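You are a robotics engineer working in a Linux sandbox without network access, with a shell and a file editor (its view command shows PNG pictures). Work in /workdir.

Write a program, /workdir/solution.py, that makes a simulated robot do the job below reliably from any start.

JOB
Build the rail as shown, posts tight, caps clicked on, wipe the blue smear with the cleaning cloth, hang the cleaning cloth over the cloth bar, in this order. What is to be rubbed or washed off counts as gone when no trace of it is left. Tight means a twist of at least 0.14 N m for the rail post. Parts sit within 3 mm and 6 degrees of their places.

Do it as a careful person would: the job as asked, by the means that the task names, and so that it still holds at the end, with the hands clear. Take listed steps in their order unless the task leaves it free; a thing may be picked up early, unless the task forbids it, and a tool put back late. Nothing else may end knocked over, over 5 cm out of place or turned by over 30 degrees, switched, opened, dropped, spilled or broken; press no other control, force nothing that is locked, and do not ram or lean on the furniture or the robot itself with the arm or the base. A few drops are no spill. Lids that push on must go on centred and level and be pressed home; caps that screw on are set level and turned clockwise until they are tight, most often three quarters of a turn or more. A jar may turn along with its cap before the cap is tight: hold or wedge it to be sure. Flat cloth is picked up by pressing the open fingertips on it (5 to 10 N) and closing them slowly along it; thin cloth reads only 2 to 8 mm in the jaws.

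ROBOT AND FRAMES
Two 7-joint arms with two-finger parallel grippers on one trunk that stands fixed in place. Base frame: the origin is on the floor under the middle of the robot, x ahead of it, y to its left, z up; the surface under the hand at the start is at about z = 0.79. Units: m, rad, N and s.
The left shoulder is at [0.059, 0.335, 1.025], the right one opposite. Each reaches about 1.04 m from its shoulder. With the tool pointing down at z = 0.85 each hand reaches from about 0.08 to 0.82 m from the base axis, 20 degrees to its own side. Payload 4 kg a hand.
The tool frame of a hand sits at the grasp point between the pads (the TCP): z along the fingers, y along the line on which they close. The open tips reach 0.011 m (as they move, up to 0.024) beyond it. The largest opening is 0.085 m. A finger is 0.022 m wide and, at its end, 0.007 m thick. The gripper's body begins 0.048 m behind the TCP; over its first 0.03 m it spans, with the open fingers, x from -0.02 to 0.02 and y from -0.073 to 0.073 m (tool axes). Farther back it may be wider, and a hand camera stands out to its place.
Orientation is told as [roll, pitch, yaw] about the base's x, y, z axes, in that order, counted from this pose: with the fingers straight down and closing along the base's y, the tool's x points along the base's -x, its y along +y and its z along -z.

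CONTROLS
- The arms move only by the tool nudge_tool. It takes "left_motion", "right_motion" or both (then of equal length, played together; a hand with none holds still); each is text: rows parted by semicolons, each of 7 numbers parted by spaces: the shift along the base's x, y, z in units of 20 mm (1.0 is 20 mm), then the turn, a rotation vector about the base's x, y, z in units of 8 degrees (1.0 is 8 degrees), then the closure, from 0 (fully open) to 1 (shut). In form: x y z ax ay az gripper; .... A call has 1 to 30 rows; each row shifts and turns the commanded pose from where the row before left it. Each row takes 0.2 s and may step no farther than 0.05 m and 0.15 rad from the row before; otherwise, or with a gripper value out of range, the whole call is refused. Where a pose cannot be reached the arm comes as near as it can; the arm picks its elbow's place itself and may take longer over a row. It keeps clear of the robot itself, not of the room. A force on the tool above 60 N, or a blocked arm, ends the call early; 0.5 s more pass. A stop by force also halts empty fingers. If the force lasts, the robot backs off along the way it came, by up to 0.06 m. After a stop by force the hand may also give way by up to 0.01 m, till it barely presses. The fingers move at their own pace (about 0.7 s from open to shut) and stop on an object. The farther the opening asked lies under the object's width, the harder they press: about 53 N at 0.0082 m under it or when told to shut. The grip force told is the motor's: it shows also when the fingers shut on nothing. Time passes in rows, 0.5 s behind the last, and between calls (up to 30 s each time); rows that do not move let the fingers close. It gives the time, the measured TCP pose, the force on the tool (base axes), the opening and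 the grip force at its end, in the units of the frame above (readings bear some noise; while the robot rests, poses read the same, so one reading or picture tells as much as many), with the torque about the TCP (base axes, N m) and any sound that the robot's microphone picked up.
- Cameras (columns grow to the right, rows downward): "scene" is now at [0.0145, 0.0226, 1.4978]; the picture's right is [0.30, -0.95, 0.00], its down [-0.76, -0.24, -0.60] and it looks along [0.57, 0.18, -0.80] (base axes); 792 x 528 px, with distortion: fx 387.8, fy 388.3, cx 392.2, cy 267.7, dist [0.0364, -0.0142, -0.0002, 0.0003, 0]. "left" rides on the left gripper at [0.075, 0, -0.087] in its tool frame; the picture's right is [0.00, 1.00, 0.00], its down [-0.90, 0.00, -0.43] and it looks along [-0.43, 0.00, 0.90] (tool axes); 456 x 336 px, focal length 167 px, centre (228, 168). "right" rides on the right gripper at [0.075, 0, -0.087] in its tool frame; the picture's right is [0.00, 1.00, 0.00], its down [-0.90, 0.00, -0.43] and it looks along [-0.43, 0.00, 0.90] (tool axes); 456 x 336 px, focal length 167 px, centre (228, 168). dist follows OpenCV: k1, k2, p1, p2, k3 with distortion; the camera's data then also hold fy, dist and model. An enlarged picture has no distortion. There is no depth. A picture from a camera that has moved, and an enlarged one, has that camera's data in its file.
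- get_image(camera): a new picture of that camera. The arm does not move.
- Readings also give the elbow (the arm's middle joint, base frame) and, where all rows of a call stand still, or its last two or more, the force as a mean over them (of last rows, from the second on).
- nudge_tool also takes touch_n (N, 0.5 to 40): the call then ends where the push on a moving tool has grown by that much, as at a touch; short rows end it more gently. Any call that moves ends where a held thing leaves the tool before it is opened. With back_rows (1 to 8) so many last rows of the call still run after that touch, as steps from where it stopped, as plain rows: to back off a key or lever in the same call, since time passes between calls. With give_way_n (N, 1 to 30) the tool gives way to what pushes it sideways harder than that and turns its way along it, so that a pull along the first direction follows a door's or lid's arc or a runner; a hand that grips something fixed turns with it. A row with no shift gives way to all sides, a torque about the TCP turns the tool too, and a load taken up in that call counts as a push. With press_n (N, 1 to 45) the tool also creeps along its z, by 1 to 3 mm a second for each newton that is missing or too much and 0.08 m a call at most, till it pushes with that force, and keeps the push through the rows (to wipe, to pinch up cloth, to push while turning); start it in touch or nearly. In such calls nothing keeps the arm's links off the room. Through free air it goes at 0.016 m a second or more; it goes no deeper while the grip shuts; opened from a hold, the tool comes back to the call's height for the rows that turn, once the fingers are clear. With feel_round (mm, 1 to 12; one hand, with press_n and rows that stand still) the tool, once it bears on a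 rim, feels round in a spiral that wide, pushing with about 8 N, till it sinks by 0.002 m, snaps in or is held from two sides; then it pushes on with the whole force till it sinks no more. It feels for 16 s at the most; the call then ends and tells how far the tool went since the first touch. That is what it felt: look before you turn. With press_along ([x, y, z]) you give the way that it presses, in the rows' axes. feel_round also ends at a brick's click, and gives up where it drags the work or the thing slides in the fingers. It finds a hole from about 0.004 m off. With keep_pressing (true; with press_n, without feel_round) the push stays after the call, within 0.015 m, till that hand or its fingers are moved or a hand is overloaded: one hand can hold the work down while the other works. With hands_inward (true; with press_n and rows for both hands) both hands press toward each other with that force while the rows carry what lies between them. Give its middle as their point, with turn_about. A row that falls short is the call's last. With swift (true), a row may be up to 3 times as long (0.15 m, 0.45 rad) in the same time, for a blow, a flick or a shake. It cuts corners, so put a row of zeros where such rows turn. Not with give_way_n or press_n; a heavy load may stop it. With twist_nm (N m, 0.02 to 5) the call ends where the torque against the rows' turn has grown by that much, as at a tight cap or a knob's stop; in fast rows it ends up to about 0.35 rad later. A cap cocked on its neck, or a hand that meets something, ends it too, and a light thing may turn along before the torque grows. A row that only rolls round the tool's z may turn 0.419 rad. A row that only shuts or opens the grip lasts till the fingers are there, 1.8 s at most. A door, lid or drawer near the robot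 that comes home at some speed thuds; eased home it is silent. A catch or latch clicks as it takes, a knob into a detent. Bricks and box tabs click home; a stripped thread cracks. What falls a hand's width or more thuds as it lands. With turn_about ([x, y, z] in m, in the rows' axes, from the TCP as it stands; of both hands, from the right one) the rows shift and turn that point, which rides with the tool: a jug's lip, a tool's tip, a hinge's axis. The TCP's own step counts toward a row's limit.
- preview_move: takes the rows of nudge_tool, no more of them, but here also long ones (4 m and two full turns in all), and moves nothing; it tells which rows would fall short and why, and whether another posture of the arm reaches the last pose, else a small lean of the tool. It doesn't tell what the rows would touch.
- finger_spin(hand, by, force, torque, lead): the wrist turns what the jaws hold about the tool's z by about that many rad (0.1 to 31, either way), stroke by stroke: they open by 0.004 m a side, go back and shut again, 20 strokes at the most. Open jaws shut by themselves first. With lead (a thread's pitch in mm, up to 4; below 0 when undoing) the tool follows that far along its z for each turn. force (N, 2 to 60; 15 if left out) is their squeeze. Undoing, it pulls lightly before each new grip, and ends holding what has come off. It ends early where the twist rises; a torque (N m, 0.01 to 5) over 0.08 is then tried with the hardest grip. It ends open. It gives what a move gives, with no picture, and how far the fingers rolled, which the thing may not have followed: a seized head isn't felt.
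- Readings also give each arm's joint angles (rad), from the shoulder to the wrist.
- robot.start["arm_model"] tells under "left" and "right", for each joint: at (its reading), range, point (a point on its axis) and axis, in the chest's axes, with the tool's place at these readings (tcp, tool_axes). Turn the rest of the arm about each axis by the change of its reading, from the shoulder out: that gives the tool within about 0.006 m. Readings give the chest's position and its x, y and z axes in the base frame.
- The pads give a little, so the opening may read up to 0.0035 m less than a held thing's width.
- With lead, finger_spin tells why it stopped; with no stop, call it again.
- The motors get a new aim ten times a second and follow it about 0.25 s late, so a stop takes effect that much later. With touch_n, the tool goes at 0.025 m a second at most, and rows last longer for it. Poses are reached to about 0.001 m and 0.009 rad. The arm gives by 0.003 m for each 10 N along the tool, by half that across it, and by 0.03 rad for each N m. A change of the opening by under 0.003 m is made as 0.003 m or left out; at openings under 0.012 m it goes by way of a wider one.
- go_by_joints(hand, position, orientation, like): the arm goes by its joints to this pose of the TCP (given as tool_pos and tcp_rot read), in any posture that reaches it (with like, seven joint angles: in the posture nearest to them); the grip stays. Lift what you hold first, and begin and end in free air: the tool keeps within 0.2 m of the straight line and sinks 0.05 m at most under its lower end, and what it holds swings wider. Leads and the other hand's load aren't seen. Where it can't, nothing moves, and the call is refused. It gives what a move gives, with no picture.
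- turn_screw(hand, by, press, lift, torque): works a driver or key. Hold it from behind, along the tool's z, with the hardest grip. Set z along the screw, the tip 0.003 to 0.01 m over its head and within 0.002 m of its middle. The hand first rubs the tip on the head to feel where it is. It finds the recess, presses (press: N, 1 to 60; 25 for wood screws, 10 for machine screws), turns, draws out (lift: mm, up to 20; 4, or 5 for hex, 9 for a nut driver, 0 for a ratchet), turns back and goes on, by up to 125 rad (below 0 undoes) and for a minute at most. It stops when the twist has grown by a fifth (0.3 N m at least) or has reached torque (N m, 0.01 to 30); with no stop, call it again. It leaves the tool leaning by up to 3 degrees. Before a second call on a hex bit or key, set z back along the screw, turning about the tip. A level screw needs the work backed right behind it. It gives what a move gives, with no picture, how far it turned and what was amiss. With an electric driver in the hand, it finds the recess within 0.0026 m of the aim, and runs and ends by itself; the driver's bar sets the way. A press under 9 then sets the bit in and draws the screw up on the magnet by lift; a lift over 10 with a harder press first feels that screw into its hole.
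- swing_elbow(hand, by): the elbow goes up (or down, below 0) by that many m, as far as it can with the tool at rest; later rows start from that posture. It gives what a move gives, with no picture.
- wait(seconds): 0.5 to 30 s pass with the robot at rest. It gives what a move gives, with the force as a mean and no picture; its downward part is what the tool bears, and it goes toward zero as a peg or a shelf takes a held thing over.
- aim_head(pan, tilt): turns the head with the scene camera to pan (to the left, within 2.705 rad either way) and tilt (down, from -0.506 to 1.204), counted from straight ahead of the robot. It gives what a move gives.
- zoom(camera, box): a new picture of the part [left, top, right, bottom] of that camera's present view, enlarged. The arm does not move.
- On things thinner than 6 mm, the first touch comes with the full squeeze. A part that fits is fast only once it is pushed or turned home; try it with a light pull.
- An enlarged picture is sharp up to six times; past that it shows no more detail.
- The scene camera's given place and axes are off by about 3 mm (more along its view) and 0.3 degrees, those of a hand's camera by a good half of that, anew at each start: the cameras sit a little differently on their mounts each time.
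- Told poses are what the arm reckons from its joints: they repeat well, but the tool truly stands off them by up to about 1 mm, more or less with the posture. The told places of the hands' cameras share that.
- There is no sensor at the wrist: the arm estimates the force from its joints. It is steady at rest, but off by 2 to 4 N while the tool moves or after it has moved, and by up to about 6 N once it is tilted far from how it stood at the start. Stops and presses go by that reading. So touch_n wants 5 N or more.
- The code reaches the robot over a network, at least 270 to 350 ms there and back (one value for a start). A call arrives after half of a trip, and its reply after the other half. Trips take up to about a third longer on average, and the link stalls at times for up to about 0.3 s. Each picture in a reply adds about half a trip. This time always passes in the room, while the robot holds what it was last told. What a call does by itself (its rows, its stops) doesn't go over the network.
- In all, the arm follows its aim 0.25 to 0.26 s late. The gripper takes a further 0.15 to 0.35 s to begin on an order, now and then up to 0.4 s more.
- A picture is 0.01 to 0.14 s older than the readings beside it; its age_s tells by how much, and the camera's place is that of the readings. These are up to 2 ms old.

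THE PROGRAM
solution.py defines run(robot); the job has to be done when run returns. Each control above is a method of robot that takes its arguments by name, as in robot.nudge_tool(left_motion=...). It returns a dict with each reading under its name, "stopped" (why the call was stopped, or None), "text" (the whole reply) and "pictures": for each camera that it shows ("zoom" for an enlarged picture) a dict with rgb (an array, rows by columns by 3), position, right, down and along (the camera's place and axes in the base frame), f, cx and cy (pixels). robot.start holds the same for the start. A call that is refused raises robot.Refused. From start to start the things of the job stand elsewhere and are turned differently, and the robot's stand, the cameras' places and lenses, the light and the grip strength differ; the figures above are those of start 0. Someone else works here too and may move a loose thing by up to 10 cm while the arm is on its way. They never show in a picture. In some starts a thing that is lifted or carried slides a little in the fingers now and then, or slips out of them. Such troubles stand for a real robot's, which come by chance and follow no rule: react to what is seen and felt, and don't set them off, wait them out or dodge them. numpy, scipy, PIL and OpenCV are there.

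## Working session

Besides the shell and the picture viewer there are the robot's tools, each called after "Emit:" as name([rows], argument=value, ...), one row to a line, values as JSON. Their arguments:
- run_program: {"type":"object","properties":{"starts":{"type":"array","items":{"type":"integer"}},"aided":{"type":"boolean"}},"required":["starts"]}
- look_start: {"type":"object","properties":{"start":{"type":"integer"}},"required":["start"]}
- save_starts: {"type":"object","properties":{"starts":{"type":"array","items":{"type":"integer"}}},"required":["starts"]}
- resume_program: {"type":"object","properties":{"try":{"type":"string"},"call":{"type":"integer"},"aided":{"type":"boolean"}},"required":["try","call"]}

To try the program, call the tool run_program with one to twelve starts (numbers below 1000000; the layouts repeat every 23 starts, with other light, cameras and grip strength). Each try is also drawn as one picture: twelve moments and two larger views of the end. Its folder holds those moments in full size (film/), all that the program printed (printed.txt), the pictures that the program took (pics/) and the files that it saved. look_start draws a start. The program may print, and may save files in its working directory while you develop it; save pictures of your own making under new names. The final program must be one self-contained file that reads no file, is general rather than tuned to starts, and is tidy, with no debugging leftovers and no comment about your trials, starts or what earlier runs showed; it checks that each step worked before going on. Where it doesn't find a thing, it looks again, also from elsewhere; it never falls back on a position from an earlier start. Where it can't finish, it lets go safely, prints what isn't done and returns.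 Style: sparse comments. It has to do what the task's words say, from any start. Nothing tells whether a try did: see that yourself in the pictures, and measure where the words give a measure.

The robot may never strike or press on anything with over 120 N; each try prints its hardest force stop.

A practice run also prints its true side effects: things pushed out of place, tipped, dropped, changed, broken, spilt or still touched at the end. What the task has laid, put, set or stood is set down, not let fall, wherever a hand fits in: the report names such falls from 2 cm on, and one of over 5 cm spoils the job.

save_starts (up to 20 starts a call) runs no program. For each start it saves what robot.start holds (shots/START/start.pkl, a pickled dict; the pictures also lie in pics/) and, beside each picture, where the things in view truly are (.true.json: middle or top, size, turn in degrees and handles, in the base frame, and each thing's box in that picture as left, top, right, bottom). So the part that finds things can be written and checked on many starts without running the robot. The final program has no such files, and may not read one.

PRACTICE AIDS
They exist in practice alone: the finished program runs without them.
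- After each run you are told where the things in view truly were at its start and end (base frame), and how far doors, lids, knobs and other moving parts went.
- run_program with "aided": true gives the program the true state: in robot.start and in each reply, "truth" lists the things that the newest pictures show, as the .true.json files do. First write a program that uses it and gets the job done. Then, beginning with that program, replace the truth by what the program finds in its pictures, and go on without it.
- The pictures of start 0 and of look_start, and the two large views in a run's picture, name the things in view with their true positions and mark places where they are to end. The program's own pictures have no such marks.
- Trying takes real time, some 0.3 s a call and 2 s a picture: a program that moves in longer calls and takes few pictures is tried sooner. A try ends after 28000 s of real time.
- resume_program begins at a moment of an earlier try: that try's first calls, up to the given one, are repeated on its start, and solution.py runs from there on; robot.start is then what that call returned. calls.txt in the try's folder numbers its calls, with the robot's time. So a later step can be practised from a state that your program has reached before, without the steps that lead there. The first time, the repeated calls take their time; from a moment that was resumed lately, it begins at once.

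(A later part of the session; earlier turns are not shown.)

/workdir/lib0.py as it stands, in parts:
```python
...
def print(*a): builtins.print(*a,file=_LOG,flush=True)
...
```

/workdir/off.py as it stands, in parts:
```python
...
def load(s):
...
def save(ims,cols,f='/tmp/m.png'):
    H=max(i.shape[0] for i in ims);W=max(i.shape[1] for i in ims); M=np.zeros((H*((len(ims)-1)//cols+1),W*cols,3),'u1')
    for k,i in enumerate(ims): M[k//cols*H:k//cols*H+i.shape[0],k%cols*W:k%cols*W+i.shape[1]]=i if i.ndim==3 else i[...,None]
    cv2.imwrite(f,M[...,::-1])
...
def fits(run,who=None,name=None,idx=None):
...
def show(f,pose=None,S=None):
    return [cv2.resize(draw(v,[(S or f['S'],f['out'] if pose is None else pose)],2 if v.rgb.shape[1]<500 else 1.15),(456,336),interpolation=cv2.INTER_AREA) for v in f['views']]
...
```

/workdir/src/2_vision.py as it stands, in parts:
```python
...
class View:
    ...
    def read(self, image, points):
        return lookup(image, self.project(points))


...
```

```bash
cd /workdir; cat src/6_place.py
```

```text
# ---------------------------------------------------------------- the workplace and what is known of it

SURE = 0.4
ON_THE_COUNTER = (0.004, 0.004, 0, 0, 0, 0.02)
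CAMERA_DOUBT = np.array([0.002] * 3 + [0.004] * 3)


class Part:
    """A part of the rail: its seat on the foot, where it was last seen, and how far it is fitted."""

    def __init__(self, shape, seat):
        self.shape, self.seat = shape, frame(seat)
        self.pose = None
        self.seated = self.fast = False
        self.offers = 0


class Workplace:
    def __init__(self, rig):
        self.rig, self.hand = rig, rig.hands["left"]
        self.foot = self.board = self.basin = None
        self.unready, self.surveyed = ["right", "left"], False
        self.head_aims = itertools.cycle([(0.3, 0.93), (0.1, 1.0), (0.5, 0.85)])
        bar_z = FOOT_THICK + POST_BODY + BAR_RADIUS
        self.posts = [Part(POST, (-x, 0, FOOT_THICK)) for x in STUDS]
        self.bar = Part(BAR, bar_z * Z)
        caps = [Part(CAP, (-x, 0, bar_z + BAR_RADIUS + CAP_HEIGHT / 2)) for x in STUDS]
        self.parts = [Part(TRAY, RECESS_FLOOR * Z)] + self.posts + [self.bar] + caps

    # ---- the model

    def things(self, *but):
        """Solids of the foot and of the parts, in a hand or not."""
        solids = FOOT.at(self.foot)
        for part in self.parts:
            if part not in but and part.pose is not None:
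                solids += part.shape.at(self.hand.pose @ self.hand.hold if part is self.hand.part else part.pose)
        return solids

    def obstacles(self, *but):
        if self.basin is None:
            return []
        fixed = [s.moved(self.basin) for s in FURNITURE] + [s.moved(self.board) for s in BOARD_FITTINGS]
        return fixed + BOARD.at(self.board) + self.things(*but)

    def is_over_counter(self, point, margin=0.04):
        top, basin = (s.moved(self.basin) for s in FURNITURE[:2])
        return top.distance(at_height(point, 0.65)) < -margin and basin.distance(at_height(point, COUNTER)) > margin / 4

    def set_foot(self, pose):
        for part in self.parts:
            if part.seated:
                part.pose = pose @ inverse(self.foot) @ part.pose
        self.foot = pose

    # ---- moving about

    def home(self, hand):
        return hand.upright(SHOULDER[hand.side] * (1, 0.95, 1) + (0.36, 0, 0.105))

    def travel(self, goal):
        hand = self.hand
        other = [solid for other in self.rig.hands.values() if other is not hand for solid in other.solids()]
        hand.move(*plan_route(hand, goal, self.obstacles(hand.part) + other, self.is_over_counter))
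        if abs(np.cross(unit(apply(goal, -WRIST * Z) - SHOULDER[hand.side]), Z) @ (hand.reading("elbow") - SHOULDER[hand.side])) > 0.12:
            self.rig.call("swing_elbow", hand=hand.side, by=0.3)

    def park(self):
        """Take the working hand out of the way of the other one and of the head's view."""
        hand = self.hand
        if hand.pose[2, 3] < 1.3:
            self.travel(self.home(hand))
            if hand.side == "right":
                hand.move(hand.upright(SHOULDER["right"] + (0.42, 0.015, 0.53), lean=1.3))

    def use(self, side):
        if side != self.hand.side:
            self.park()
            self.hand = self.rig.hands[side]
        if self.hand.pose[2, 3] > 1.3:
            self.hand.move(self.home(self.hand))
        return self.hand

    def use_for(self, point):
        """Go on with the working hand if it stands upright over this point with ease, else with the better one."""
        strains = {side: strain(side, hand.upright(point)) for side, hand in self.rig.hands.items()}
        return self.use(self.hand.side if strains[self.hand.side] < 0.3 else min(strains, key=strains.get))

    def get_ready(self):
        """Bring the next arm into the elbow-up posture, with the wrist in the middle of its range."""
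        self.unready.reverse()
        hand = self.hand = self.rig.hands[self.unready[-1]]
        home = self.home(hand)
        hand.shift(max(home[2, 3] - hand.pose[2, 3], 0) * Z, step=0.03)
        self.rig.call("go_by_joints", hand=hand.side, position=home[:3, 3].tolist(), like=[0, 0.2, 0, 1.5, 0, 1.5, 0],
                      orientation=Rotation.from_matrix(home[:3, :3] @ TOOL_DOWN).as_euler("xyz").tolist())
        self.park()
        self.unready.pop()

    def edge_home(self):
        self.hand.shift((self.home(self.hand) - self.hand.pose)[:3, 3] / 2, step=0.03)

    def look_afresh(self):
        pan, tilt = next(self.head_aims)
        self.rig.aim_head(pan, tilt)
        self.park()

    def prepare(self):
        persist(self.get_ready, lambda: not self.unready, self.edge_home, tries=8)
        persist(self.survey, lambda: self.surveyed, self.look_afresh, tries=5)
        self.take_stock()

    # ---- looking

    def wide_view(self):
        camera = self.rig.mounts["scene"]
        return self.rig.look("scene", apply(camera, Z), 2.0)

    def find_flat(self, shape, views, **where):
        for guess in search([loop for loop, _ in shape.rims], COUNTER, views, 3, **where):
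            found = fit(shape, guess, self.rig.watch("scene", shape, guess), ON_THE_COUNTER)
            if found.quality > SURE:
                return found.pose
        raise Setback(f"the {shape.name} is not to be seen")

    def find_basin(self, views):
        found = search([BASIN_OUTLINE], COUNTER, views, 1, turns=(-0.1, 0.1), area=((0.55, 1.1), (-0.5, 0.3)))
        if not found:
            raise Setback("the basin is not to be seen")
        self.basin = found[0]

    def true_up(self, side):
        """Correct a hand's camera by views of the foot from all round."""
        hand, views = self.use(side), []
        spot = apply(self.foot, -0.05 * np.sign(SHOULDER[side][1]) * X)
        for z, roll in ((1.03, -0.6), (0.92, -1.7), (0.92, 0.0), (0.92, 1.7), (1.03, 0.9)):
            self.travel(hand.upright(at_height(spot, z), roll))
            views += [view for x in (-0.09, 0.09) for view in self.rig.look(side, apply(self.foot, x * X), 0.11)]
        (foot,), quality = fit_camera([(FOOT, self.foot)], views, CAMERA_DOUBT, loose=True)
        if quality < 0.55:
            self.rig.corrections[side][:] = np.eye(4)
            raise Setback(f"the {side} camera's views of the foot don't agree")
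        self.foot = foot

    def survey(self):
        """Find the foot, the board and the basin, and true up the three cameras on them."""
        views = self.wide_view()
        self.foot = self.find_flat(FOOT, views)
        self.board = self.find_flat(BOARD, views, blockers=[slab(0.43, 0.11, 0, 0.02).moved(self.foot)])
        self.find_basin(views)
        for post, peg in zip(self.posts, PEGS):
            post.pose = self.board @ frame(at_height(peg, BOARD_THICK))
        for side in ("right", "left"):
            self.true_up(side)
        self.park()
        self.board = fit(BOARD, self.board, self.rig.watch("left", BOARD, self.board), ON_THE_COUNTER).pose
        known = [(FOOT, self.foot), (BOARD, self.board)]
        fit_camera(known, [view for thing in known for view in self.rig.watch("scene", *thing)], 2 * CAMERA_DOUBT)
        self.find_basin(views)
        self.surveyed = True

    def viewpoint(self, target, views, blockers):
        """A pose from which the working hand's camera sees a point from a new side."""
        hand, options = self.hand, []
        offsets = [0 * X] + [radius * level(way) for radius in (0.08, 0.16, 0.24) for way in FACINGS[::2]]
        for offset, roll in itertools.product(offsets, (0.0, -0.8, 0.8, -1.6, 1.6)):
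            pose = hand.upright(at_height(target + offset, LOOK_HEIGHT), roll)
            camera = pose @ self.rig.mounts[hand.side]
            right, down, depth = apply(inverse(camera), target)
            if abs(right) < 0.8 * depth and -0.7 * depth < down < 0.15 * depth:
                news = min([0.75] + [angle_between(camera[:3, 3] - target, view.eye - target) for view in views])
                way = apart(pose[:3, 3], hand.pose[:3, 3]) + 0.1 * angle_between(pose[:3, 0], hand.pose[:3, 0])
                options.append((effort(hand.side, pose) + way + 2 * depth - 2.5 * news, pose))

        def extra(pose):
            eye = (pose @ self.rig.mounts[hand.side])[:3, 3]
            hidden = any(solid.hides(eye, target, 0.008) for solid in blockers if solid.distance(target) > 0.02)
            return 3.0 * hidden + crowding(obstacles, pose, FULL_OPENING)

        obstacles = self.obstacles()
        pose = cheapest(options, extra)[1]
        if pose is None:
            raise Setback("there is no place to look from")
        return pose

    def inspect(self, part, guess):
        """Look at a guessed pose from several sides, and take the part to be there if its shape fits."""
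        shape, blockers = part.shape, self.things(part)
        middle = apply(guess, shape.middle)
        if apart(middle, SHOULDER[self.hand.side]) > 0.65:
            self.use_for(at_height(middle, LOOK_HEIGHT))
        views = self.rig.watch("scene", shape, guess)
        for _ in range(2):
            self.travel(self.viewpoint(middle, views, self.obstacles(part)))
            views += self.rig.watch(self.hand.side, shape, guess)
        found = recognise(shape, guess, views, blockers)
        if found.quality > SURE:
            part.pose = found.pose
        return found.quality > SURE

    def overview(self):
        rig, side = self.rig, self.hand.side
        below = apply(self.hand.pose, (0.02, 0, 0.3))
        views = [view for y in (-0.1, 0.42) for view in rig.look("scene", (self.basin[0, 3] - 0.33, y, COUNTER), 0.26)]
        return views + [view for y in (-0.13, 0.13) for view in rig.look(side, below + y * self.hand.pose[:3, 1], 0.18)]

    def candidates(self, part, views):
        """Guesses for a part that lie over the counter, apart from the known things, and fit fairly well."""
        known, found = self.things(part), []
        for guess in guesses(part.shape, views, known):
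            middle = apply(guess, part.shape.middle)
            if self.is_over_counter(middle, -0.012) and clearance(known, middle[None]) > 0.003:
                spread = (0.004, 0.004, 0.004) + ((0.3, 0.3, 0) if part.shape is CAP else (0.02, 0.02, 0.02))
                rough = fit(part.shape, guess, views, spread, blockers=known)
                if rough.quality > 0.6 * SURE:
                    found.append(rough)
        return sorted(found, key=lambda rough: -rough.quality)

    def locate(self, part):
        """Measure a loose part where it was last seen; if it is gone, search from one place after another."""
        if part.pose is not None and self.inspect(part, part.pose):
            return
        part.pose, tried = None, []
        for spot in (self.board[:3, 3], apply(self.board, 0.25 * X), self.foot[:3, 3], apply(self.board, -0.12 * X)):
            hand = self.use_for(at_height(spot, 1.1))
            self.travel(hand.upright(at_height(spot, 1.1)))
            for rough in self.candidates(part, self.overview())[:4]:
                if all(np.abs(rough.pose - pose)[:3, 3].max() > 0.008 for pose in tried):
                    tried.append(rough.pose)
                    if self.inspect(part, rough.pose):
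                        return
        raise Setback(f"the {part.shape.name} is not to be found")

    def take_stock(self):
        views = self.overview()
        for part in self.parts:
            if part.pose is None:
                part.pose = next((rough.pose for rough in self.candidates(part, views)), None)

    def rail_shape(self):
        shape = FOOT
        for post in self.posts:
            if post.fast:
                shape = shape.joined(POST, post.seat)
        return shape

    def rail_blockers(self):
        return self.things(*(post for post in self.posts if post.fast))[len(FOOT.solids):]

    def track_rail(self, near=None, views=()):
        """Measure the rail round a point with the working hand's camera, or else all of it with the head's."""
        below = at_height(self.foot[:3, 3] if near is None else near, COUNTER + FOOT_THICK)
        radius = 0.08 if apart(below, self.foot[:3, 3]) > 0.1 else 0.2
        views = list(views) + self.rig.look("scene" if near is None else self.hand.side, below, radius)
        found = fit(self.rail_shape(), self.foot, views, (0.003, 0.003, 0, 0, 0, 0.012), frame(below), self.rail_blockers())
        if found.quality < SURE:
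            self.set_foot(self.find_flat(FOOT, self.wide_view()))
            raise Setback("the rail is not where it was")
        self.set_foot(found.pose)

    def measure_hold(self):
        """Measure the part in the working hand, and its seat on the rail."""
        hand, shape = self.hand, self.hand.part.shape
        held, pads = hand.pose @ hand.hold, hand.pose @ frame(0.012 * Z)
        views = self.rig.watch(hand.side, shape, held) or self.rig.look(hand.side, apply(pads, 0.04 * X), 0.06)
        self.track_rail((self.foot @ hand.part.seat)[:3, 3], views if shape is CAP else ())
        from_head = self.rig.watch("scene", shape, held)
        if shape is BAR:
            fit_camera([(self.rail_shape(), self.foot)], from_head + self.rig.watch("scene", FOOT, self.foot), CAMERA_DOUBT / 2)
        views += from_head
        for doubt in (1, 3):
            spread = np.multiply(HANDLING[shape].play, (doubt, 1, doubt, 1, doubt, 1))
            found = fit(shape, held, views, spread, pads, self.things(hand.part))
            if found.quality > SURE:
                hand.hold = inverse(hand.pose) @ found.pose
                return
        raise Setback(f"the {shape.name} is not seen well in the hand")
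```

```bash
cd /workdir; cat src/7_build.py src/8_cloth.py src/9_main.py
```

```text
# ---------------------------------------------------------------- building the rail

TOUCH = 6.0
POST_TORQUE = 0.25


class Builder:
    def __init__(self, place):
        self.place, self.rig = place, place.rig

    def entry_pose(self, part):
        """Where a part comes to rest before it is screwed or pressed home."""
        return shifted(self.place.foot @ part.seat, {POST: THREAD_LENGTH, CAP: 0.002}.get(part.shape, 0.0) * Z)

    def seats(self, part):
        return [(0.0, pose) for pose in twins(part.shape, self.entry_pose(part))]

    def cap_rests(self, hold):
        """Poses on the board from which a cap so held settles top up, or failing that stays on its side."""
        in_hand = np.arctan2(hold[0, 2], -hold[2, 2])
        leans = [(lean, 3 * abs(in_hand - lean)) for lean in np.clip(in_hand, (-0.4, -0.6), (0.8, 0.95))
                 if abs(in_hand - lean) < 0.7]
        if not leans:
            leans = [(in_hand - np.sign(in_hand) * np.pi / 2, 4.0)]
        rests = []
        for (lean, cost), x, facing in itertools.product(set(leans), (-0.05, 0.0, 0.04), FACINGS[::2]):
            axes = attitude(facing, lean)
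            lowest = min((apply(hold, CAP.corners) @ axes[2]).min(),
                         min((s.corners() @ axes[2]).min() for s in finger_solids(2 * CAP_RADIUS)) - 0.0015)
            rests.append((cost, frame(apply(self.place.board, (x, 0, BOARD_THICK - lowest)), axes) @ hold))
        return rests

    def pick(self, part, goals_for):
        place, shape, how = self.place, part.shape, HANDLING[part.shape]
        for side in ("left", "right"):
            grip = plan_grip(side, shape, part.pose, goals_for, place.obstacles(part))[1]
            if grip is not None:
                break
        else:
            raise Setback(f"no hand can get a grip on the {shape.name}")
        hand, hold = place.use(side), inverse(grip) @ part.pose
        hand.open_to(how.width + JAW_PLAY)
        place.travel(backed_off(shape, grip))
        views = self.rig.watch(side, shape, part.pose) or self.rig.look(side, apply(grip, 0.04 * X), 0.06)
        if shape in (TRAY, BAR):
            views += self.rig.watch("scene", shape, part.pose)
        found = fit(shape, part.pose, views, (0.002, 0.002, 0.0003, 0, 0, 0.005), blockers=place.things(part))
        if found.quality < 0.8 * SURE or np.abs(found.pose - part.pose)[:3, 3].max() > 0.004:
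            raise Setback(f"the {shape.name} is not where it was")
        grip = found.pose @ inverse(hold)
        if hand.follow(backed_off(shape, grip), grip, step=0.005, touch_n=TOUCH + 3):
            raise Setback(f"the fingers met something on their way to the {shape.name}")
        hand.settle(grip)
        hand.open_to(how.squeeze)
        if abs(hand.opening - how.width) > 0.0035 or hand.reading("grasp_force") < 5:
            raise Setback(f"the jaws did not close on the {shape.name}")
        hand.part, hand.hold = part, centred(shape, inverse(hand.pose) @ found.pose)
        part.offers = 0
        hand.shift(0.035 * Z, step=0.007)

    def bring_over(self, goals, height):
        hand = self.place.hand
        release = plan_release(hand.side, hand.part.shape, hand.pose, hand.hold, goals, self.place.obstacles(hand.part))[1]
        if release is None:
            raise Setback(f"the {hand.part.shape.name} can't be set down as it is held")
        self.place.travel(shifted(release, height * Z))

    def let_go(self):
        hand = self.place.hand
        part, hand.part = hand.part, None
        part.pose = hand.pose @ hand.hold
        hand.open_to(HANDLING[part.shape].width + JAW_PLAY)
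        hand.move(backed_off(part.shape, hand.pose), step=0.012)

    def set_down(self, goals):
        self.bring_over(goals, 0.03)
        self.place.hand.shift(-0.033 * Z, step=0.002, touch_n=TOUCH)
        self.let_go()

    def put_back(self):
        part = self.place.hand.part
        if part:
            self.set_down([(0.0, pose) for pose in twins(part.shape, part.pose)])

    def misfit(self, lift=0.0):
        """The tool pose that seats the held part, lifted so far, and how far the part's mouths are from there."""
        hand = self.place.hand
        seat = nearest_twin(hand.part.shape, self.entry_pose(hand.part), hand.pose @ hand.hold)
        goal, mouths = shifted(seat, lift * Z) @ inverse(hand.hold), apply(hand.hold, HANDLING[hand.part.shape].mouths)
        return goal, apply(hand.pose, mouths) - apply(goal, mouths)

    def insert(self, part):
        hand, how = self.place.hand, HANDLING[part.shape]
        part.offers += 1
        self.bring_over(self.seats(part), how.entry + 0.022)
        for _ in range(4):
            self.place.measure_hold()
            hover, miss = self.misfit(how.entry + 0.005)
            if np.abs(miss).max() > 0.04 or strain(hand.side, hover) > 1.2:
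                raise Setback(f"the {part.shape.name} is far from its seat")
            hand.move(shifted(hover, max(miss[:, 2].min(), 0) * Z), hover, step=0.008)
            if np.abs(miss).max() < 0.003:
                break
        aside = min(0.0008 * (part.offers - 1), 0.0016) * level(2.4 * part.offers)
        hand.settle(shifted(hover, aside), apply(hand.hold, how.mouths))
        snaps = self.rig.snaps
        hand.shift(-(how.entry + 0.011) * Z, step=0.001, touch_n=TOUCH)
        self.place.measure_hold()
        miss = self.misfit()[1]
        if miss[:, 2].max() > min(0.55 * how.entry, 0.006) or np.abs(miss[:, :2]).max() > 0.004:
            raise Setback(f"the {part.shape.name} did not slide onto its seat")
        self.let_go()
        part.seated, part.fast = True, part.shape in (TRAY, BAR) or (part.shape is CAP and self.rig.snaps > snaps)

    def come_over(self, part, z, opening):
        """Bring an upright hand over a seated part, check the part, and give the pose on its axis at this height."""
        place = self.place
        hand = place.use_for(at_height(part.pose[:3, 3], z + 0.06))
        hand.open_to(FULL_OPENING / 2)
        place.travel(hand.upright(at_height(part.pose[:3, 3], max(z + 0.03, 1.05))))
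        self.height_over_seat(part)
        hand.open_to(opening)
        return frame(at_height((place.foot @ part.seat)[:3, 3], z), hand.upright(hand.pose[:3, 3])[:3, :3])

    def height_over_seat(self, part):
        place = self.place
        views = self.rig.watch(place.hand.side, part.shape, part.pose)
        place.track_rail(part.pose[:3, 3])
        seat = place.foot @ part.seat
        found = fit(part.shape, frame(at_height(seat[:3, 3], part.pose[2, 3])),
                    views + self.rig.watch("scene", part.shape, part.pose), (0.001, 0.001, 0.003, 0.01, 0.01, 0),
                    seat, place.things(part))
        if found.quality < 0.8 * SURE:
            part.seated = False
            raise Setback(f"the {part.shape.name} is not on its seat")
        part.pose = found.pose
        return found.pose[2, 3] - seat[2, 3]

    def tighten(self, post):
        opening = 2 * POST_RADIUS + JAW_PLAY
        grip = self.come_over(post, post.pose[2, 3] + POST_BODY - 0.009, opening)
        hand = self.place.hand
        if hand.follow(frame(at_height(grip[:3, 3], hand.pose[2, 3]), grip[:3, :3]), grip, step=0.005, touch_n=TOUCH + 3):
            raise Setback("the fingers met something on their way to the rail post")
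        hand.settle(grip)
        stopped = None
        for _ in range(4):
            stopped = stopped or self.rig.call("finger_spin", hand=hand.side, by=31, force=20, torque=POST_TORQUE,
                                               lead=THREAD_PITCH)["stopped"]
        hand.stand()
        above = at_height(grip[:3, 3], 1.05)
        hand.move(frame(above, hand.pose[:3, :3]), hand.upright(above), step=0.015)
        if self.height_over_seat(post) > THREAD_LENGTH / 2 or "torque asked" not in (stopped or ""):
            raise Setback("the rail post is not screwed home")
        post.fast = True

    def click(self, cap):
        hover = self.come_over(cap, cap.pose[2, 3] + CAP_HEIGHT / 2 + tip_reach(0) + 0.006, 0.0)
        hand, snaps = self.place.hand, self.rig.snaps
        hand.move(hover, step=0.01)
        hand.settle(hover)
        hand.shift(-0.014 * Z, step=0.002, touch_n=TOUCH)
        for force in (30, 45):
            if self.rig.snaps == snaps:
                hand.stand(10, press_n=force)
        hand.move(shifted(hover, 0.03 * Z), step=0.01)
        if self.height_over_seat(cap) > 0.001 and self.rig.snaps == snaps:
            raise Setback("the end cap did not click")
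        cap.fast = True

    def advance(self, part):
        """Do the next thing that this part needs."""
        if part.seated:
            (self.tighten if part.shape is POST else self.click)(part)
        elif self.place.hand.part and part.offers < 5:
            self.insert(part)
        elif self.place.hand.part:
            self.put_back()
        else:
            self.place.locate(part)
            if part.shape is CAP and tilt_of(part.pose) > 0.13:
                self.pick(part, self.cap_rests)
                self.set_down(self.cap_rests(self.place.hand.hold))
            else:
                if part.shape is CAP:
                    part.pose = frame(part.pose[:3, 3])
                self.pick(part, lambda hold: self.seats(part))

    def recover(self):
        """After a setback, get the hand clear and find out whether it still holds its part."""
        hand = self.place.hand
        if hand.part and abs(hand.opening - HANDLING[hand.part.shape].width) > 0.0035:
            hand.part.pose, hand.part = None, None
            self.rig.call("wait", seconds=2)
        if hand.part:
            hand.shift(0.03 * Z)
        else:
            hand.open_to(hand.opening + JAW_PLAY)
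            hand.shift(-0.04 * hand.pose[:3, 2] * (hand.pose[2, 3] < 1.05))

    def build(self):
        for part in self.place.parts:
            persist(lambda: self.advance(part), lambda: part.fast, self.recover, tries=24)


# ---------------------------------------------------------------- wiping, and hanging up the cloth

BASIN_INSIDE = ((-0.18, 0.11), (-0.33, 0.34))
CLOTH_THICK, CLOTH_HALF, HEM = 0.014, 0.15, 0.02
WIPE_FORCE, WIPE_OPENING, PINCH_OPENING = 10, 0.035, 0.05
WIPE_STROKES = ((-0.012, 0), (-0.012, 0.025), (-0.012, -0.02), (0.012, -0.02), (0.012, 0.025), (0, 0))


def largest_patch(mask, slimming):
    labels = ndimage.label(ndimage.binary_opening(ndimage.binary_fill_holes(mask), iterations=slimming))[0]
    return (labels > 0) & (labels == np.bincount(labels[labels > 0], minlength=1).argmax())


def cloth_on(views, grid, blockers=()):
    """The points of a grid at which one of the views shows the cloth, known by its check pattern."""
    found = (0.0, np.zeros((0, 3)))
    for view in views:
        image, seen = plan_view(view, grid, blockers)
        light = image.mean(-1) - cv2.GaussianBlur(image.mean(-1), (0, 0), 2)
        pattern = cv2.medianBlur(np.sqrt(np.maximum(cv2.cornerMinEigenVal(light, 5), 0)), 5) * seen
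        plain = np.median(pattern[seen]) if seen.any() else np.inf
        checked = cv2.erode(cv2.blur(pattern, (5, 5)), np.ones((17, 17)), borderValue=0).max()
        if checked > max(2.2 * plain, 0.11, found[0]):
            found = (checked, grid[ndimage.binary_erosion(largest_patch(pattern > 0.62 * checked, 6))])
    return found[1]


def blueness(view, grid, blockers=()):
    """How much bluer than its surroundings each point of a grid looks; NaN where it is hidden."""
    image, seen = plan_view(view, grid, blockers)
    blue = cv2.GaussianBlur(2 * np.log(image[..., 2] / image[..., 0]), (0, 0), 1.5)
    return np.where(seen, blue - np.median(blue[seen] if seen.any() else 0), np.nan)


class Cleaner:
    def __init__(self, place):
        self.place, self.rig, self.hand = place, place.rig, place.rig.hands["right"]
        self.smear = self.cloth = None
        self.wiped = self.hung = False
        self.pinches = 0

    def find_smear(self):
        basin = self.place.basin
        grid = apply(basin, plan_grid(BASIN_INSIDE, BASIN_DECK - COUNTER))
        for y in (None, -0.24, 0.0):
            views = self.rig.look("scene", basin[:3, 3], 0.3) if y is None else self.look_down(apply(basin, (-0.06, y, 0)))
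            for view in views:
                points = grid[largest_patch(blueness(view, grid, self.place.things()) > 0.12, 2)]
                if len(points) > 150:
                    self.smear = points.mean(0)
                    return
        raise Setback("the blue smear is not to be seen")

    def look_down(self, point):
        hand, obstacles = self.place.use("right"), self.place.obstacles()
        poses = [frame(at_height(point - back * X, z), attitude(0, 0.25)) for z in (0.96, 1.07) for back in (0.1, 0.04, 0.16)]
        pose = cheapest(enumerate(poses), lambda pose: crowding(obstacles, pose, FULL_OPENING) + effort("right", pose))[1]
        if pose is None:
            raise Setback("there is no place to look from")
        hand.open_to(WIPE_OPENING)
        self.place.travel(pose)
        return self.rig.look("right", point, 0.16)

    def cloth_near(self, point, views):
        grid = plan_grid([(middle - 0.2, middle + 0.2) for middle in point[:2]], BASIN_DECK + CLOTH_THICK)
        points = cloth_on(views, grid, self.place.things()[len(FOOT.solids) + 1:])
        if len(points) < 600:
            raise Setback("the cleaning cloth is not where it was")
        return points

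    def find_cloth(self):
        """The points that the lying cloth covers: sought by the head's camera, measured by the hand's."""
        place = self.place
        grid = apply(place.basin, plan_grid(((-0.5, 0.12), (-0.4, 0.34)), CLOTH_THICK))
        for _ in range(2):
            views = [view for x in (0, -0.33) for view in self.rig.look("scene", apply(place.basin, x * X), 0.3)]
            points = cloth_on(views, grid)
            if len(points) > 600:
                return self.cloth_near(points.mean(0), self.look_down(points.mean(0) - 0.03 * X))
            place.park()
        raise Setback("the cleaning cloth is not to be found")

    def reach(self, points, opening, facings=(0.0,)):
        """The (cost, tool pose) with the fingertips at the first point, leaning so that they can go to the others too."""
        options, obstacles = [], self.place.obstacles()
        for facing, lean in itertools.product(facings, (0.1, 0.2, 0.3, 0.4, 0.5)):
            poses = [frame(point, attitude(facing, lean)) @ frame(-tip_reach(opening) * Z) for point in points]
            options.append((effort("right", *poses) + lean + abs(facing), poses))
        cost, poses = cheapest(options, lambda poses: sum(crowding(obstacles, pose, opening) for pose in poses))
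        return cost, poses and poses[0]

    def wipe(self):
        """Press on the cloth, rub it to and fro over the smear, slide it off again and look for what is left."""
        if self.smear is None:
            self.find_smear()
        hand, start, rest = self.hand, self.find_cloth().mean(0), self.smear + (0.105, -0.015, 0)
        hover = self.reach([at_height(start, 0.855), at_height(self.smear, 0.825)], WIPE_OPENING)[1]
        if hover is None:
            raise Setback("the cleaning cloth is out of reach")
        self.place.travel(hover)
        hand.shift(-0.1 * Z, step=0.005, touch_n=TOUCH + 1)
        spots, steps = [start] + [self.smear + (x, y, 0) for x, y in WIPE_STROKES] + [rest], []
        for a, b in zip(spots, spots[1:]):
            count = int(apart(a, b) / 0.018) + 1
            steps += [(at_height(b - a, 0) / count, 0 * Z)] * count
        hand.nudge(steps, press_n=WIPE_FORCE)
        hand.shift(0.05 * Z, step=0.025)
        views = self.look_down(self.smear + 0.065 * X)
        self.cloth = self.cloth_near(rest, views)
        grid = plan_grid([(middle - 0.036, middle + 0.036) for middle in self.smear[:2]], BASIN_DECK)
        is_bare = np.linalg.norm(self.cloth - self.smear, axis=1).min() > 0.035
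        self.wiped = is_bare and (blueness(views[0], grid)[np.linalg.norm(grid - self.smear, axis=2) < 0.033] < 0.05).all()

    def holds_cloth(self):
        return self.hand.closure == 1 and self.hand.opening > 0.0015

    def take_cloth(self):
        """Pinch the cloth at a corner, that of its fold where it can be reached, and lift it so that it falls open."""
        hand, points, self.cloth = self.hand, self.find_cloth() if self.cloth is None else self.cloth, None
        middle, inset = points.mean(0), 0.017 + 0.01 * min(self.pinches, 3)
        self.pinches += 1
        corners = [points[np.argmax(points @ level(way))] for way in FACINGS[::3]]
        spots = [(-100 * (apart(corner, middle) + (corner - middle) @ (0.3, 0.3, 0)), corner + inset * unit(middle - corner))
                 for corner in corners]

        def approach(spot):
            return self.reach([at_height(spot, z) for z in (0.84, 0.82, 0.9)], PINCH_OPENING, (0.0, 1.5, -1.5))

        spot = cheapest(spots, lambda spot: approach(spot)[0])[1]
        if spot is None:
            raise Setback("the cleaning cloth is out of reach")
        hover = approach(spot)[1]
        hand.open_to(PINCH_OPENING)
        self.place.travel(shifted(hover, 0.015 * Z))
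        hand.shift(-0.16 * Z, step=0.006, touch_n=TOUCH)
        hand.open_to(0)
        hand.follow(shifted(hover, 0.02 * Z))
        if not self.holds_cloth():
            raise Setback("the jaws did not close on the cleaning cloth")
        inward = min(0.0, self.place.basin[0, 3] - 0.06 - hover[0, 3])
        tops = [frame(at_height(hover[:3, 3] + inward * X, 1.1), attitude(heading(hover[:3, 0]), lean)) for lean in LEANS]
        self.place.travel(min(tops, key=lambda top: strain("right", top)))

    def upright_grid(self, y, top):
        """A grid in a plane along the bar, from a height over the foot downward."""
        grid = plan_grid(((-top, 0.0), (-0.17, 0.17)), y)
        return apply(self.place.foot, grid[..., [1, 2, 0]] * (1, 1, -1))

    def drape(self):
        """Carry the cloth against the bar, so high that only its long flap stays behind, and lower it till it is even."""
        hand, place, bar_z = self.hand, self.place, self.place.bar.seat[2, 3]
        place.track_rail()
        side = np.sign(apply(inverse(place.foot), hand.pose[:3, 3])[1])

        def pinch_at(beyond, above, lean=0.1):
            return place.foot @ frame((0, -side * beyond, bar_z + above), attitude(np.pi, lean)) @ frame(-0.02 * Z)

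        lean = min((0.1, 0.25, 0.4, 0.55), key=lambda lean: strain("right", pinch_at(-0.08, 0.125, lean)) + lean)
        gap = abs(apply(inverse(place.foot), hand.pose[:3, 3])[1])
        hand.follow(shifted(hand.pose, side * max(0.12 - gap, 0) * place.foot[:3, 1]),
                    pinch_at(-0.12, 0.11, lean + 0.15), pinch_at(-0.07, 0.125, lean), step=0.04)
        place.track_rail()
        pinch = apply(inverse(place.foot) @ hand.pose, 0.02 * Z)
        hanging = cloth_on(self.rig.look("scene", hand.pose[:3, 3] - 0.15 * Z, 0.2), self.upright_grid(*pinch[1:]))
        length = pinch[2] + COUNTER - np.percentile(hanging[:, 2], 1) + HEM if len(hanging) else 0.0
        span = length - CLOTH_HALF if length > 0.24 else 0.04
        hand.follow(pinch_at(-0.07, 0.125, lean), pinch_at(0, 0.125, lean), pinch_at(0.06, 0.11), step=0.02)
        hand.follow(pinch_at(0.03, max(0.1, span)), pinch_at(0.75 * span, 0.75 * span), pinch_at(span, 0.01), step=0.012)
        hand.open_to(0.03)
        hand.move(shifted(hand.pose, 0.07 * Z - 0.01 * side * place.foot[:3, 1]), place.home(hand), step=0.04)
        self.hung = self.covers_bar()

    def covers_bar(self):
        """Whether the head's camera shows cloth that hangs from the bar and hides a stretch of it."""
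        place, bar_z = self.place, self.place.bar.seat[2, 3]
        views, grid = self.rig.look("scene", apply(place.foot, 0.13 * Z), 0.2), self.upright_grid(0, bar_z + 0.03)
        points = apply(inverse(place.foot), cloth_on(views, grid))
        on_bar = points[np.abs(points[:, 2] - bar_z) < BAR_RADIUS, 0]
        if not len(on_bar) or points[:, 2].min() > bar_z - 0.06:
            return False
        ends = np.percentile(on_bar, (10, 90))
        stretch = Shape(BAR.name, [rod(ends[0] * X, ends[1] * X + 0.001 * X, BAR_RADIUS)], [], [])
        return fit(stretch, place.bar.pose, views, (0, 0.002, 0.002, 0, 0, 0)).support < 0.5

    def hang(self):
        if not self.holds_cloth():
            self.take_cloth()
        self.drape()

    def put_back(self):
        if self.holds_cloth():
            self.place.travel(frame(at_height(self.smear + 0.04 * X, 1.05), attitude(0, 0.4)))
            self.hand.shift(-0.21 * Z, touch_n=TOUCH)
            self.hand.open_to(WIPE_OPENING)

    def recover(self):
        self.cloth = None
        if not self.holds_cloth():
            self.hand.open_to(WIPE_OPENING)
        self.hand.shift(0.04 * Z * (self.hand.pose[2, 3] < 1.05))


# ---------------------------------------------------------------- the job

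def run(robot):
    place = Workplace(Rig(robot))
    builder, cleaner = Builder(place), Cleaner(place)
    to_do = ["build the rail", "wipe the blue smear", "hang the cleaning cloth over the bar"]
    try:
        place.prepare()
        with suppress(Setback):
            cleaner.find_smear()
        builder.build()
        to_do.pop(0)
        persist(cleaner.wipe, lambda: cleaner.wiped, cleaner.recover, tries=6)
        to_do.pop(0)
        persist(cleaner.hang, lambda: cleaner.hung, cleaner.recover, tries=8)
    except Setback as setback:
        for step in (builder.put_back, cleaner.put_back, place.park):
            with suppress(Setback):
                step()
        print(f"Stopped: {setback}. Not done: {', '.join(to_do)}.")
    else:
        print("The rail is built, the smear is wiped off and the cloth hangs over the bar.")
```

```bash
cd /workdir; cat dev.py off.py ed.py mk; ls shots/11 shots/11/pics; python3 -c "
import json
t=json.load(open('shots/11/pics/000_scene.true.json'))
for k in (t if isinstance(t,list) else t.get('things',t)): print(str(k)[:250])
"
```

```text
# ================================================================ DEV HARNESS
import pickle, time, traceback, sys, functools
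np.set_printoptions(precision=4, suppress=True, linewidth=200)
_LOG = open('log.txt', 'w'); _G = {'n': 0, 'calls': 0, 'depth': 0}; _FITS = []; _VIEWS = []
def log(*a): print(f"[{_G['calls']} {_G['rig'].state['time'] if 'rig' in _G else 0:.0f}s]" + ' ' * _G['depth'], *a, file=_LOG, flush=True)
def ps(p): return 'None' if p is None else f"({p[0,3]*1000:.1f} {p[1,3]*1000:.1f} {p[2,3]*1000:.1f} yaw {np.degrees(heading(p[:3,0])):.1f} tilt {np.degrees(angle_between(p[:3,2],Z)):.1f})"
def _short(a):
    if isinstance(a, np.ndarray) and a.shape == (4, 4): return ps(a)
    if isinstance(a, Part): return a.shape.name
    if isinstance(a, Shape): return a.name
    if isinstance(a, Fit): return f"{ps(a.pose)} q={a.quality:.2f}"
    if isinstance(a, (float, np.floating)): return f"{a:.4f}"
    if isinstance(a, (str, int, bool, np.bool_)) or a is None: return str(a)
    if isinstance(a, np.ndarray) and a.size < 10: return str(a).replace('\n', '')
    if isinstance(a, (tuple, list)) and len(a) < 7: return '[' + ' '.join(_short(x) for x in a) + ']'
    return '.'
def _trace(owner, name):
    f = owner[name] if isinstance(owner, dict) else getattr(owner, name)
    @functools.wraps(f)
    def g(*a, **k):
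        log(name, *[x for x in map(_short, a) if x != '.']); _G['depth'] += 1; t = time.process_time()
        try:
            r = f(*a, **k)
            if r is not None: log('->', _short(r), f'cpu {time.process_time()-t:.1f}')
            return r
        finally: _G['depth'] -= 1
    if isinstance(owner, dict): owner[name] = g
    else: setattr(owner, name, g)
def _vid(v):
    if not hasattr(v, 'n'):
        v.n = len(_VIEWS); _VIEWS.append((cv2.imencode('.png', v.rgb)[1], v.told, v.f, v.centre, [(s.pose, s.half, s.is_round) for s in v.blockers]))
    return v.n, v.correction.copy()
_fit = fit
def fit(shape, pose, views, spread, about=None, blockers=(), **k):
    r = _fit(shape, pose, views, spread, about, blockers, **k); who = sys._getframe(1).f_code.co_name
    if who not in ('candidates', '<genexpr>', '<listcomp>', '<lambda>') and not (who == 'recognise' and shape is CAP):
        _FITS.append(dict(who=who, shape=shape.name, nsolids=len(shape.solids), pose=pose, views=[_vid(v) for v in views], spread=spread, about=about, blockers=[(s.pose, s.half, s.is_round) for s in blockers], out=r.pose, q=r.quality))
        log(f'fit#{len(_FITS)-1} {who} {shape.name} v{len(views)} {ps(r.pose)} d={np.round((r.pose-pose)[:3,3]*1000,1)} q={r.quality:.2f}')
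    return r
_recognise = recognise
def recognise(shape, guess, views, blockers=()):
    r = _recognise(shape, guess, views, blockers)
    if True:
        _FITS.append(dict(who='recognise', shape=shape.name, nsolids=1, pose=guess, views=[_vid(v) for v in views], spread=None, about=None, blockers=[(s.pose, s.half, s.is_round) for s in blockers], out=r.pose, q=r.quality))
        log(f'fit#{len(_FITS)-1} recognise {shape.name} v{len(views)} {ps(r.pose)} q={r.quality:.2f}')
    return r
_cand = Workplace.candidates
def _c(self, part, views):
    _FITS.append(dict(who='candidates', shape=part.shape.name, nsolids=1, pose=None, views=[_vid(v) for v in views], spread=None, about=None, blockers=[(s.pose, s.half, s.is_round) for s in self.things(part)], out=None, q=0, basin=self.basin)); return _cand(self, part, views)
Workplace.candidates = _c
_cloth_on = cloth_on
def cloth_on(views, grid, blockers=()):
    r = _cloth_on(views, grid, blockers); keep('cloth', views, grid=grid.astype('f4'), pts=r)
    log(f'cloth#{len(_FITS)-1}', len(r), *((r.mean(0), r.min(0), r.max(0)) if len(r) else ())); return r
_blue = blueness
def blueness(*a):
    r = _blue(*a); log('blue', np.nanmax(r), np.isnan(r).mean()); return r
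_call = Rig.call
def _logged(self, name, **k):
    _G['rig'] = self; r = _call(self, name, **k); _G['calls'] += 1
    if name not in ('zoom', 'get_image'):
        ex = [l for l in r['text'].split('\n') if l and not l.startswith(('left_', 'right_', 'chest', 'head', 'time', 'left joints allow', 'right joints allow', 'truth'))]
        h = k.get('hand') or ('left' if 'left_motion' in k else 'right'); H = self.hands[h]
        log(f"~ {name[:5]} {h[0]} {ps(H.pose)} F{H.reading('ft_force')} w{H.opening:.4f} g{H.reading('grasp_force')} q{np.round(H.reading('joint angles'),1)} e{np.round(H.reading('elbow'),2)}", {a: b for a, b in k.items() if 'motion' not in a} or '')
        for l in ex: log('!', l[:150])
    return r
Rig.call = _logged
def _init(self, *a): Exception.__init__(self, *a); log('SETBACK', *a)
Setback.__init__ = _init
for _n in ('survey', 'inspect', 'locate', 'candidates', 'park'): _trace(Workplace, _n)
for _n in ('pick', 'insert', 'set_down', 'let_go', 'tighten', 'click', 'recover', 'misfit', 'height_over_seat'): _trace(Builder, _n)
for _n in ('wipe','find_cloth','take_cloth','drape','covers_bar','recover'): _trace(Cleaner, _n)
for _n in ('plan_grip', 'fit_camera'): _trace(globals(), _n)
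_run = run
def run(robot):
    try: (globals().get('dev_run') or _run)(robot); log('FINISHED')
    except Exception: log('CRASH', traceback.format_exc())
    finally: pickle.dump((_VIEWS, _FITS), open('fits.pkl', 'wb'))
def keep(tag, views, **k):
    _FITS.append(dict(who=tag, shape=CAP.name, nsolids=1, pose=None, views=[_vid(v) for v in views], spread=None, about=None, blockers=[], out=None, q=0, **k))
def truth(rig, name): return [t for t in rig.state.get('truth', []) if t['name'] == name]
def fake(robot, foot, basin):
    place = Workplace(Rig(robot)); place.foot = foot; place.basin = basin; place.board = frame(basin[:3, 3] + (-0.365, 0.552, 0), turn(-np.pi / 2 * Z))
    for p in place.parts: p.pose, p.seated, p.fast = place.foot @ p.seat, True, True
    return place
import pickle,glob,time
for f in sorted(glob.glob('/workdir/src/[1-9]*.py')): exec(compile(open(f).read(),f,'exec'))
np.set_printoptions(precision=4,suppress=True,linewidth=170)
def load(s):
    D,st=pickle.load(open(f'/workdir/runs/014_start{s}/data.pkl','rb'))
    cor={'left':np.eye(4),'scene':np.eye(4)}; V={}
    for tag,cam,q,state in D: V.setdefault(tag,[]).append(View(q,cor[cam],robot_solids(state,'left')+robot_solids(state,'right')))
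    T={}
    for t in st['truth']:
        if 'yaw' in t:
            c=np.array(t['centre'])
            if t['name'] not in('cloth bar','end cap'): c[2]=t['foot_top_z'][0]
            T.setdefault(t['name'],[]).append(frame(c,turn(np.radians(t['yaw'])*Z)))
    return V,T,cor
def draw(view,items,k=1):
    im=cv2.resize((255*(view.rgb/255)**0.7).astype('u1'),None,fx=k,fy=k,interpolation=cv2.INTER_CUBIC)
    for shape,pose in items:
        for u,v in (view.project(outline(shape,pose,view)[0])+0.5)*k: cv2.circle(im,(int(u),int(v)),0 if k==1 else 1,(255,0,0),-1)
    return im
def save(ims,cols,f='/tmp/m.png'):
    H=max(i.shape[0] for i in ims);W=max(i.shape[1] for i in ims); M=np.zeros((H*((len(ims)-1)//cols+1),W*cols,3),'u1')
    for k,i in enumerate(ims): M[k//cols*H:k//cols*H+i.shape[0],k%cols*W:k%cols*W+i.shape[1]]=i if i.ndim==3 else i[...,None]
    cv2.imwrite(f,M[...,::-1])
def ps(p): return f"{np.round(p[:3,3]*1000,1)} yaw {np.degrees(heading(p[:3,0])):.2f} tilt {np.degrees(angle_between(p[:3,2],Z)):.1f}"
def fits(run,who=None,name=None,idx=None):
    VS,FS=pickle.load(open(f'/workdir/runs/{run}/fits.pkl','rb'))
    for i,f in enumerate(FS):
        if (who and f['who'] not in who) or (name and f['shape'] not in name) or (idx is not None and i not in idx): continue
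        vs=[]
        for n,cor in f['views']:
            png,told,ff,c,bl=VS[n]
            vs.append(View(dict(rgb=cv2.imdecode(png,1),position=told[:3,3],right=told[:3,0],down=told[:3,1],along=told[:3,2],f=ff[0],fy=ff[1],cx=c[0]+.5,cy=c[1]+.5),cor,[Solid(*b) for b in bl]))
        g=dict(f,i=i,run=run,views=vs,blockers=[Solid(*b) for b in f['blockers']])
        S={s.name:s for s in (FOOT,TRAY,POST,BAR,CAP,BOARD,CAP_HOLE)}[f['shape']]
        if S is FOOT:
            for x in (STUD_X,-STUD_X)[:(f['nsolids']-3)//2]: S=S.joined(POST,frame((x,0,FOOT_THICK)))
        g['S']=S; yield g
def show(f,pose=None,S=None):
    return [cv2.resize(draw(v,[(S or f['S'],f['out'] if pose is None else pose)],2 if v.rgb.shape[1]<500 else 1.15),(456,336),interpolation=cv2.INTER_AREA) for v in f['views']]
import json
def pic(path):
    j=json.load(open(path.replace('.png','.json'))); j['rgb']=cv2.imread(path)[...,::-1].copy()
    return View(j,np.eye(4),[])
def jet(a): return cv2.applyColorMap((255*a.clip(0,1)).astype('u1'),cv2.COLORMAP_JET)[...,::-1]
def ed(f,*reps):
    import glob; f=glob.glob(f'/workdir/src/{f}*')[0] if isinstance(f,int) else f
    s=open(f).read()
    for a,b in zip(reps[::2],reps[1::2]):
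        if '...' in a and a.count('\n')==0 and a not in s:
            x,y=a.split('...'); assert s.count(x)==1,(x,s.count(x)); i=s.index(x); j=s.index(y,i+1) if y else len(s); s=s[:i]+b+s[j:]
        else:
            assert s.count(a)==1,(a,s.count(a)); s=s.replace(a,b)
    open(f,'w').write(s)
#!/bin/bash
cd /workdir; cat src/[1-9]*.py "$@" > solution.py; python3 -m pyflakes solution.py 2>/dev/null | grep -v "redefinition\|imported but"; python3 -c "compile(open('solution.py').read(),'s','exec')"; wc -l solution.py
shots/11:
pics
start.pkl

shots/11/pics:
000_left.json
000_left.png
000_left.true.json
000_right.json
000_right.png
000_right.true.json
000_scene.json
000_scene.png
000_scene.true.json
{'name': 'rail foot', 'centre': [0.41, -0.157, 0.804], 'size': [0.412, 0.096, 0.028], 'yaw': -79.0, 'tilt': 0, 'foot_top_z': [0.79, 0.818], 'box': [372, 275, 550, 338]}
{'name': 'cloth bar', 'centre': [0.317, 0.315, 0.814], 'size': [0.395, 0.023, 0.012], 'yaw': -91.0, 'tilt': 0, 'foot_top_z': [0.808, 0.82], 'box': [160, 324, 342, 343]}
{'name': 'drip tray', 'centre': [0.381, 0.314, 0.807], 'size': [0.26, 0.054, 0.018], 'yaw': -91.0, 'tilt': 0, 'foot_top_z': [0.798, 0.816], 'box': [200, 296, 318, 323]}
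{'name': 'rail post', 'centre': [0.444, 0.243, 0.899], 'size': [0.025, 0.025, 0.203], 'yaw': -91.0, 'tilt': 0, 'foot_top_z': [0.798, 1.001], 'box': [270, 234, 302, 294]}
{'name': 'end cap', 'centre': [0.492, 0.417, 0.803], 'size': [0.025, 0.025, 0.017], 'yaw': -1.0, 'tilt': 28, 'foot_top_z': [0.79, 0.816], 'box': [226, 266, 239, 277]}
{'name': 'rail post', 'centre': [0.444, 0.173, 0.899], 'size': [0.025, 0.025, 0.203], 'yaw': -91.0, 'tilt': 0, 'foot_top_z': [0.798, 1.001], 'box': [305, 234, 331, 294]}
{'name': 'end cap', 'centre': [0.452, 0.07, 0.798], 'size': [0.025, 0.025, 0.017], 'yaw': -132.0, 'tilt': 180, 'foot_top_z': [0.79, 0.807], 'box': [361, 282, 372, 294]}
{'name': 'cleaning cloth', 'centre': [0.764, -0.501, 0.808], 'corners': [[0.819, -0.566, 0.802], [0.822, -0.429, 0.81], [0.758, -0.427, 0.813], [0.709, -0.566, 0.806]], 'top_z': 0.848, 'own_corners': [[0.797, -0.513, 0.801], [0.784, -0.537, 0.812], [
{'name': 'blue smear', 'centre': [0.655, -0.485, 0.794], 'size': [0.065, 0.045, 0.001], 'yaw': -90.0, 'tilt': 0, 'foot_top_z': [0.794, 0.795], 'box': [558, 224, 578, 238]}
{'name': 'parts board', 'centre': [0.387, 0.314, 0.801], 'size': [0.41, 0.19, 0.022], 'yaw': -91.0, 'tilt': 0, 'foot_top_z': [0.79, 0.812], 'box': [159, 274, 353, 352]}
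```

```bash
cd /workdir; cat > /tmp/a.py <<'E'
exec(open('/workdir/off.py').read())
ims=[]
for f in fits('020_start11',idx=[0,9,15,17]):
    ims+=show(f); print(f['i'],f['q'])
save(ims,4)
E
python3 /tmp/a.py; for s in 1 2 3 5 17; do grep -h "find_flat\|survey parts" runs/020_start$s/log.txt | cut -c1-150 | head -6; echo; done
python3 - <<'E'
import json
for s in range(23):
    t=json.load(open(f'/workdir/shots/{s}/pics/000_scene.true.json')); t=t if isinstance(t,list) else t.get('things',t)
    d={k['name']:k for k in t}
    b=d.get('parts board'); sm=d.get('blue smear'); f=d.get('rail foot')
    print(s, b and (b['centre'][:2],b['yaw']), sm and sm['centre'][:2], f and (f['centre'][:2],f['yaw']))
E
```

```text
0 0.3986047109639676
9 0.38880676125634006
15 0.3117110559906742
17 0.4298483054622478
[13 27s]  fit#0 find_flat rail foot v2 (398.1 -58.6 790.0 yaw -86.2 tilt 0.0) d=[ 1.6 -1.1 -0. ] q=0.49
[15 27s]  fit#1 find_flat parts board v2 (385.5 410.0 790.0 yaw -88.4 tilt 0.0) d=[ 4.7  3.3 -0. ] q=0.41
[52 92s]  fit#2 survey parts board v2 (391.1 409.1 790.0 yaw -88.7 tilt 0.0) d=[ 5.6 -0.9 -0. ] q=0.66
[177 254s]  fit#30 find_flat rail foot v2 (400.4 -62.9 790.0 yaw -86.4 tilt 0.0) d=[-0.1  0.6  0. ] q=0.61

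[13 26s]  fit#0 find_flat rail foot v2 (417.5 -120.7 790.0 yaw -93.7 tilt 0.0) d=[ 1.  -1.2 -0. ] q=0.42
[15 26s]  fit#1 find_flat parts board v2 (401.0 355.9 790.0 yaw -90.0 tilt 0.0) d=[ 2.3  1.2 -0. ] q=0.45
[52 90s]  fit#2 survey parts board v2 (399.7 360.2 790.0 yaw -89.9 tilt 0.0) d=[-1.3  4.3  0. ] q=0.57

[13 27s]  fit#0 find_flat rail foot v2 (452.9 -106.4 790.0 yaw -70.7 tilt 0.0) d=[-1.6 -0.9  0. ] q=0.49
[15 27s]  fit#1 find_flat parts board v2 (459.5 352.7 790.0 yaw -87.9 tilt 0.0) d=[-1.2 -2.   0. ] q=0.57
[52 94s]  fit#2 survey parts board v2 (457.8 356.1 790.0 yaw -87.8 tilt 0.0) d=[-1.7  3.3  0. ] q=0.56

[13 26s]  fit#0 find_flat rail foot v2 (458.0 -128.3 790.0 yaw -82.8 tilt 0.0) d=[-2.5  1.2  0. ] q=0.63
[15 26s]  fit#1 find_flat parts board v2 (451.0 354.5 790.0 yaw -89.9 tilt 0.0) d=[ 0.3 -0.2  0. ] q=0.62
[52 91s]  fit#2 survey parts board v2 (449.6 360.5 790.0 yaw -90.0 tilt 0.0) d=[-1.4  6.   0. ] q=0.61

[13 26s]  fit#0 find_flat rail foot v2 (506.5 52.3 790.0 yaw -80.5 tilt 0.0) d=[ 2.  -0.2 -0. ] q=0.50
[15 26s]  fit#1 find_flat parts board v2 (481.8 508.3 790.0 yaw -88.5 tilt 0.0) d=[ 5.1 -0.4 -0. ] q=0.57
[52 89s]  fit#2 survey parts board v2 (488.5 509.1 790.0 yaw -88.3 tilt 0.0) d=[ 6.6  0.8 -0. ] q=0.46

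0 ([0.4, 0.51], -90.0) [0.655, -0.285] ([0.428, 0.052], -82.0)
1 ([0.391, 0.409], -89.0) [0.655, -0.385] ([0.402, -0.063], 94.0)
2 ([0.4, 0.36], -90.0) [0.655, -0.435] ([0.417, -0.119], -94.0)
3 ([0.458, 0.356], -88.0) [0.705, -0.435] ([0.45, -0.102], -71.0)
4 ([0.45, 0.51], -90.0) [0.705, -0.285] ([0.455, 0.046], 87.0)
5 ([0.45, 0.36], -90.0) [0.705, -0.435] ([0.457, -0.122], 97.0)
6 ([0.45, 0.36], -90.0) [0.705, -0.435] ([0.436, -0.132], 68.0)
7 ([0.45, 0.46], -90.0) [0.705, -0.335] ([0.463, -0.01], -102.0)
8 ([0.4, 0.41], -90.0) [0.655, -0.385] ([0.401, -0.042], -99.0)
9 ([0.4, 0.41], -90.0) [0.655, -0.385] ([0.389, -0.057], -94.0)
10 ([0.439, 0.358], -89.0) [0.705, -0.435] ([0.434, -0.122], 89.0)
11 ([0.387, 0.314], -91.0) [0.655, -0.485] ([0.41, -0.157], -79.0)
12 ([0.394, 0.406], -87.0) [0.655, -0.385] ([0.435, -0.057], -94.0)
13 ([0.403, 0.41], -91.0) [0.655, -0.385] ([0.386, -0.073], -105.0)
14 ([0.339, 0.36], -89.0) [0.605, -0.435] ([0.333, -0.128], -102.0)
15 None [0.605, -0.335] ([0.34, -0.017], 67.0)
16 ([0.481, 0.457], -89.0) [0.755, -0.335] ([0.499, -0.003], -104.0)
17 ([0.489, 0.51], -88.0) [0.755, -0.285] ([0.513, 0.053], -80.0)
18 ([0.45, 0.41], -90.0) [0.705, -0.385] ([0.454, -0.054], 91.0)
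19 ([0.389, 0.462], -88.0) [0.655, -0.335] ([0.419, -0.016], 84.0)
20 ([0.45, 0.41], -90.0) [0.705, -0.385] ([0.477, -0.075], -87.0)
21 None [0.655, -0.385] ([0.406, -0.039], -80.0)
22 None [0.755, -0.335] ([0.502, -0.013], -91.0)
```

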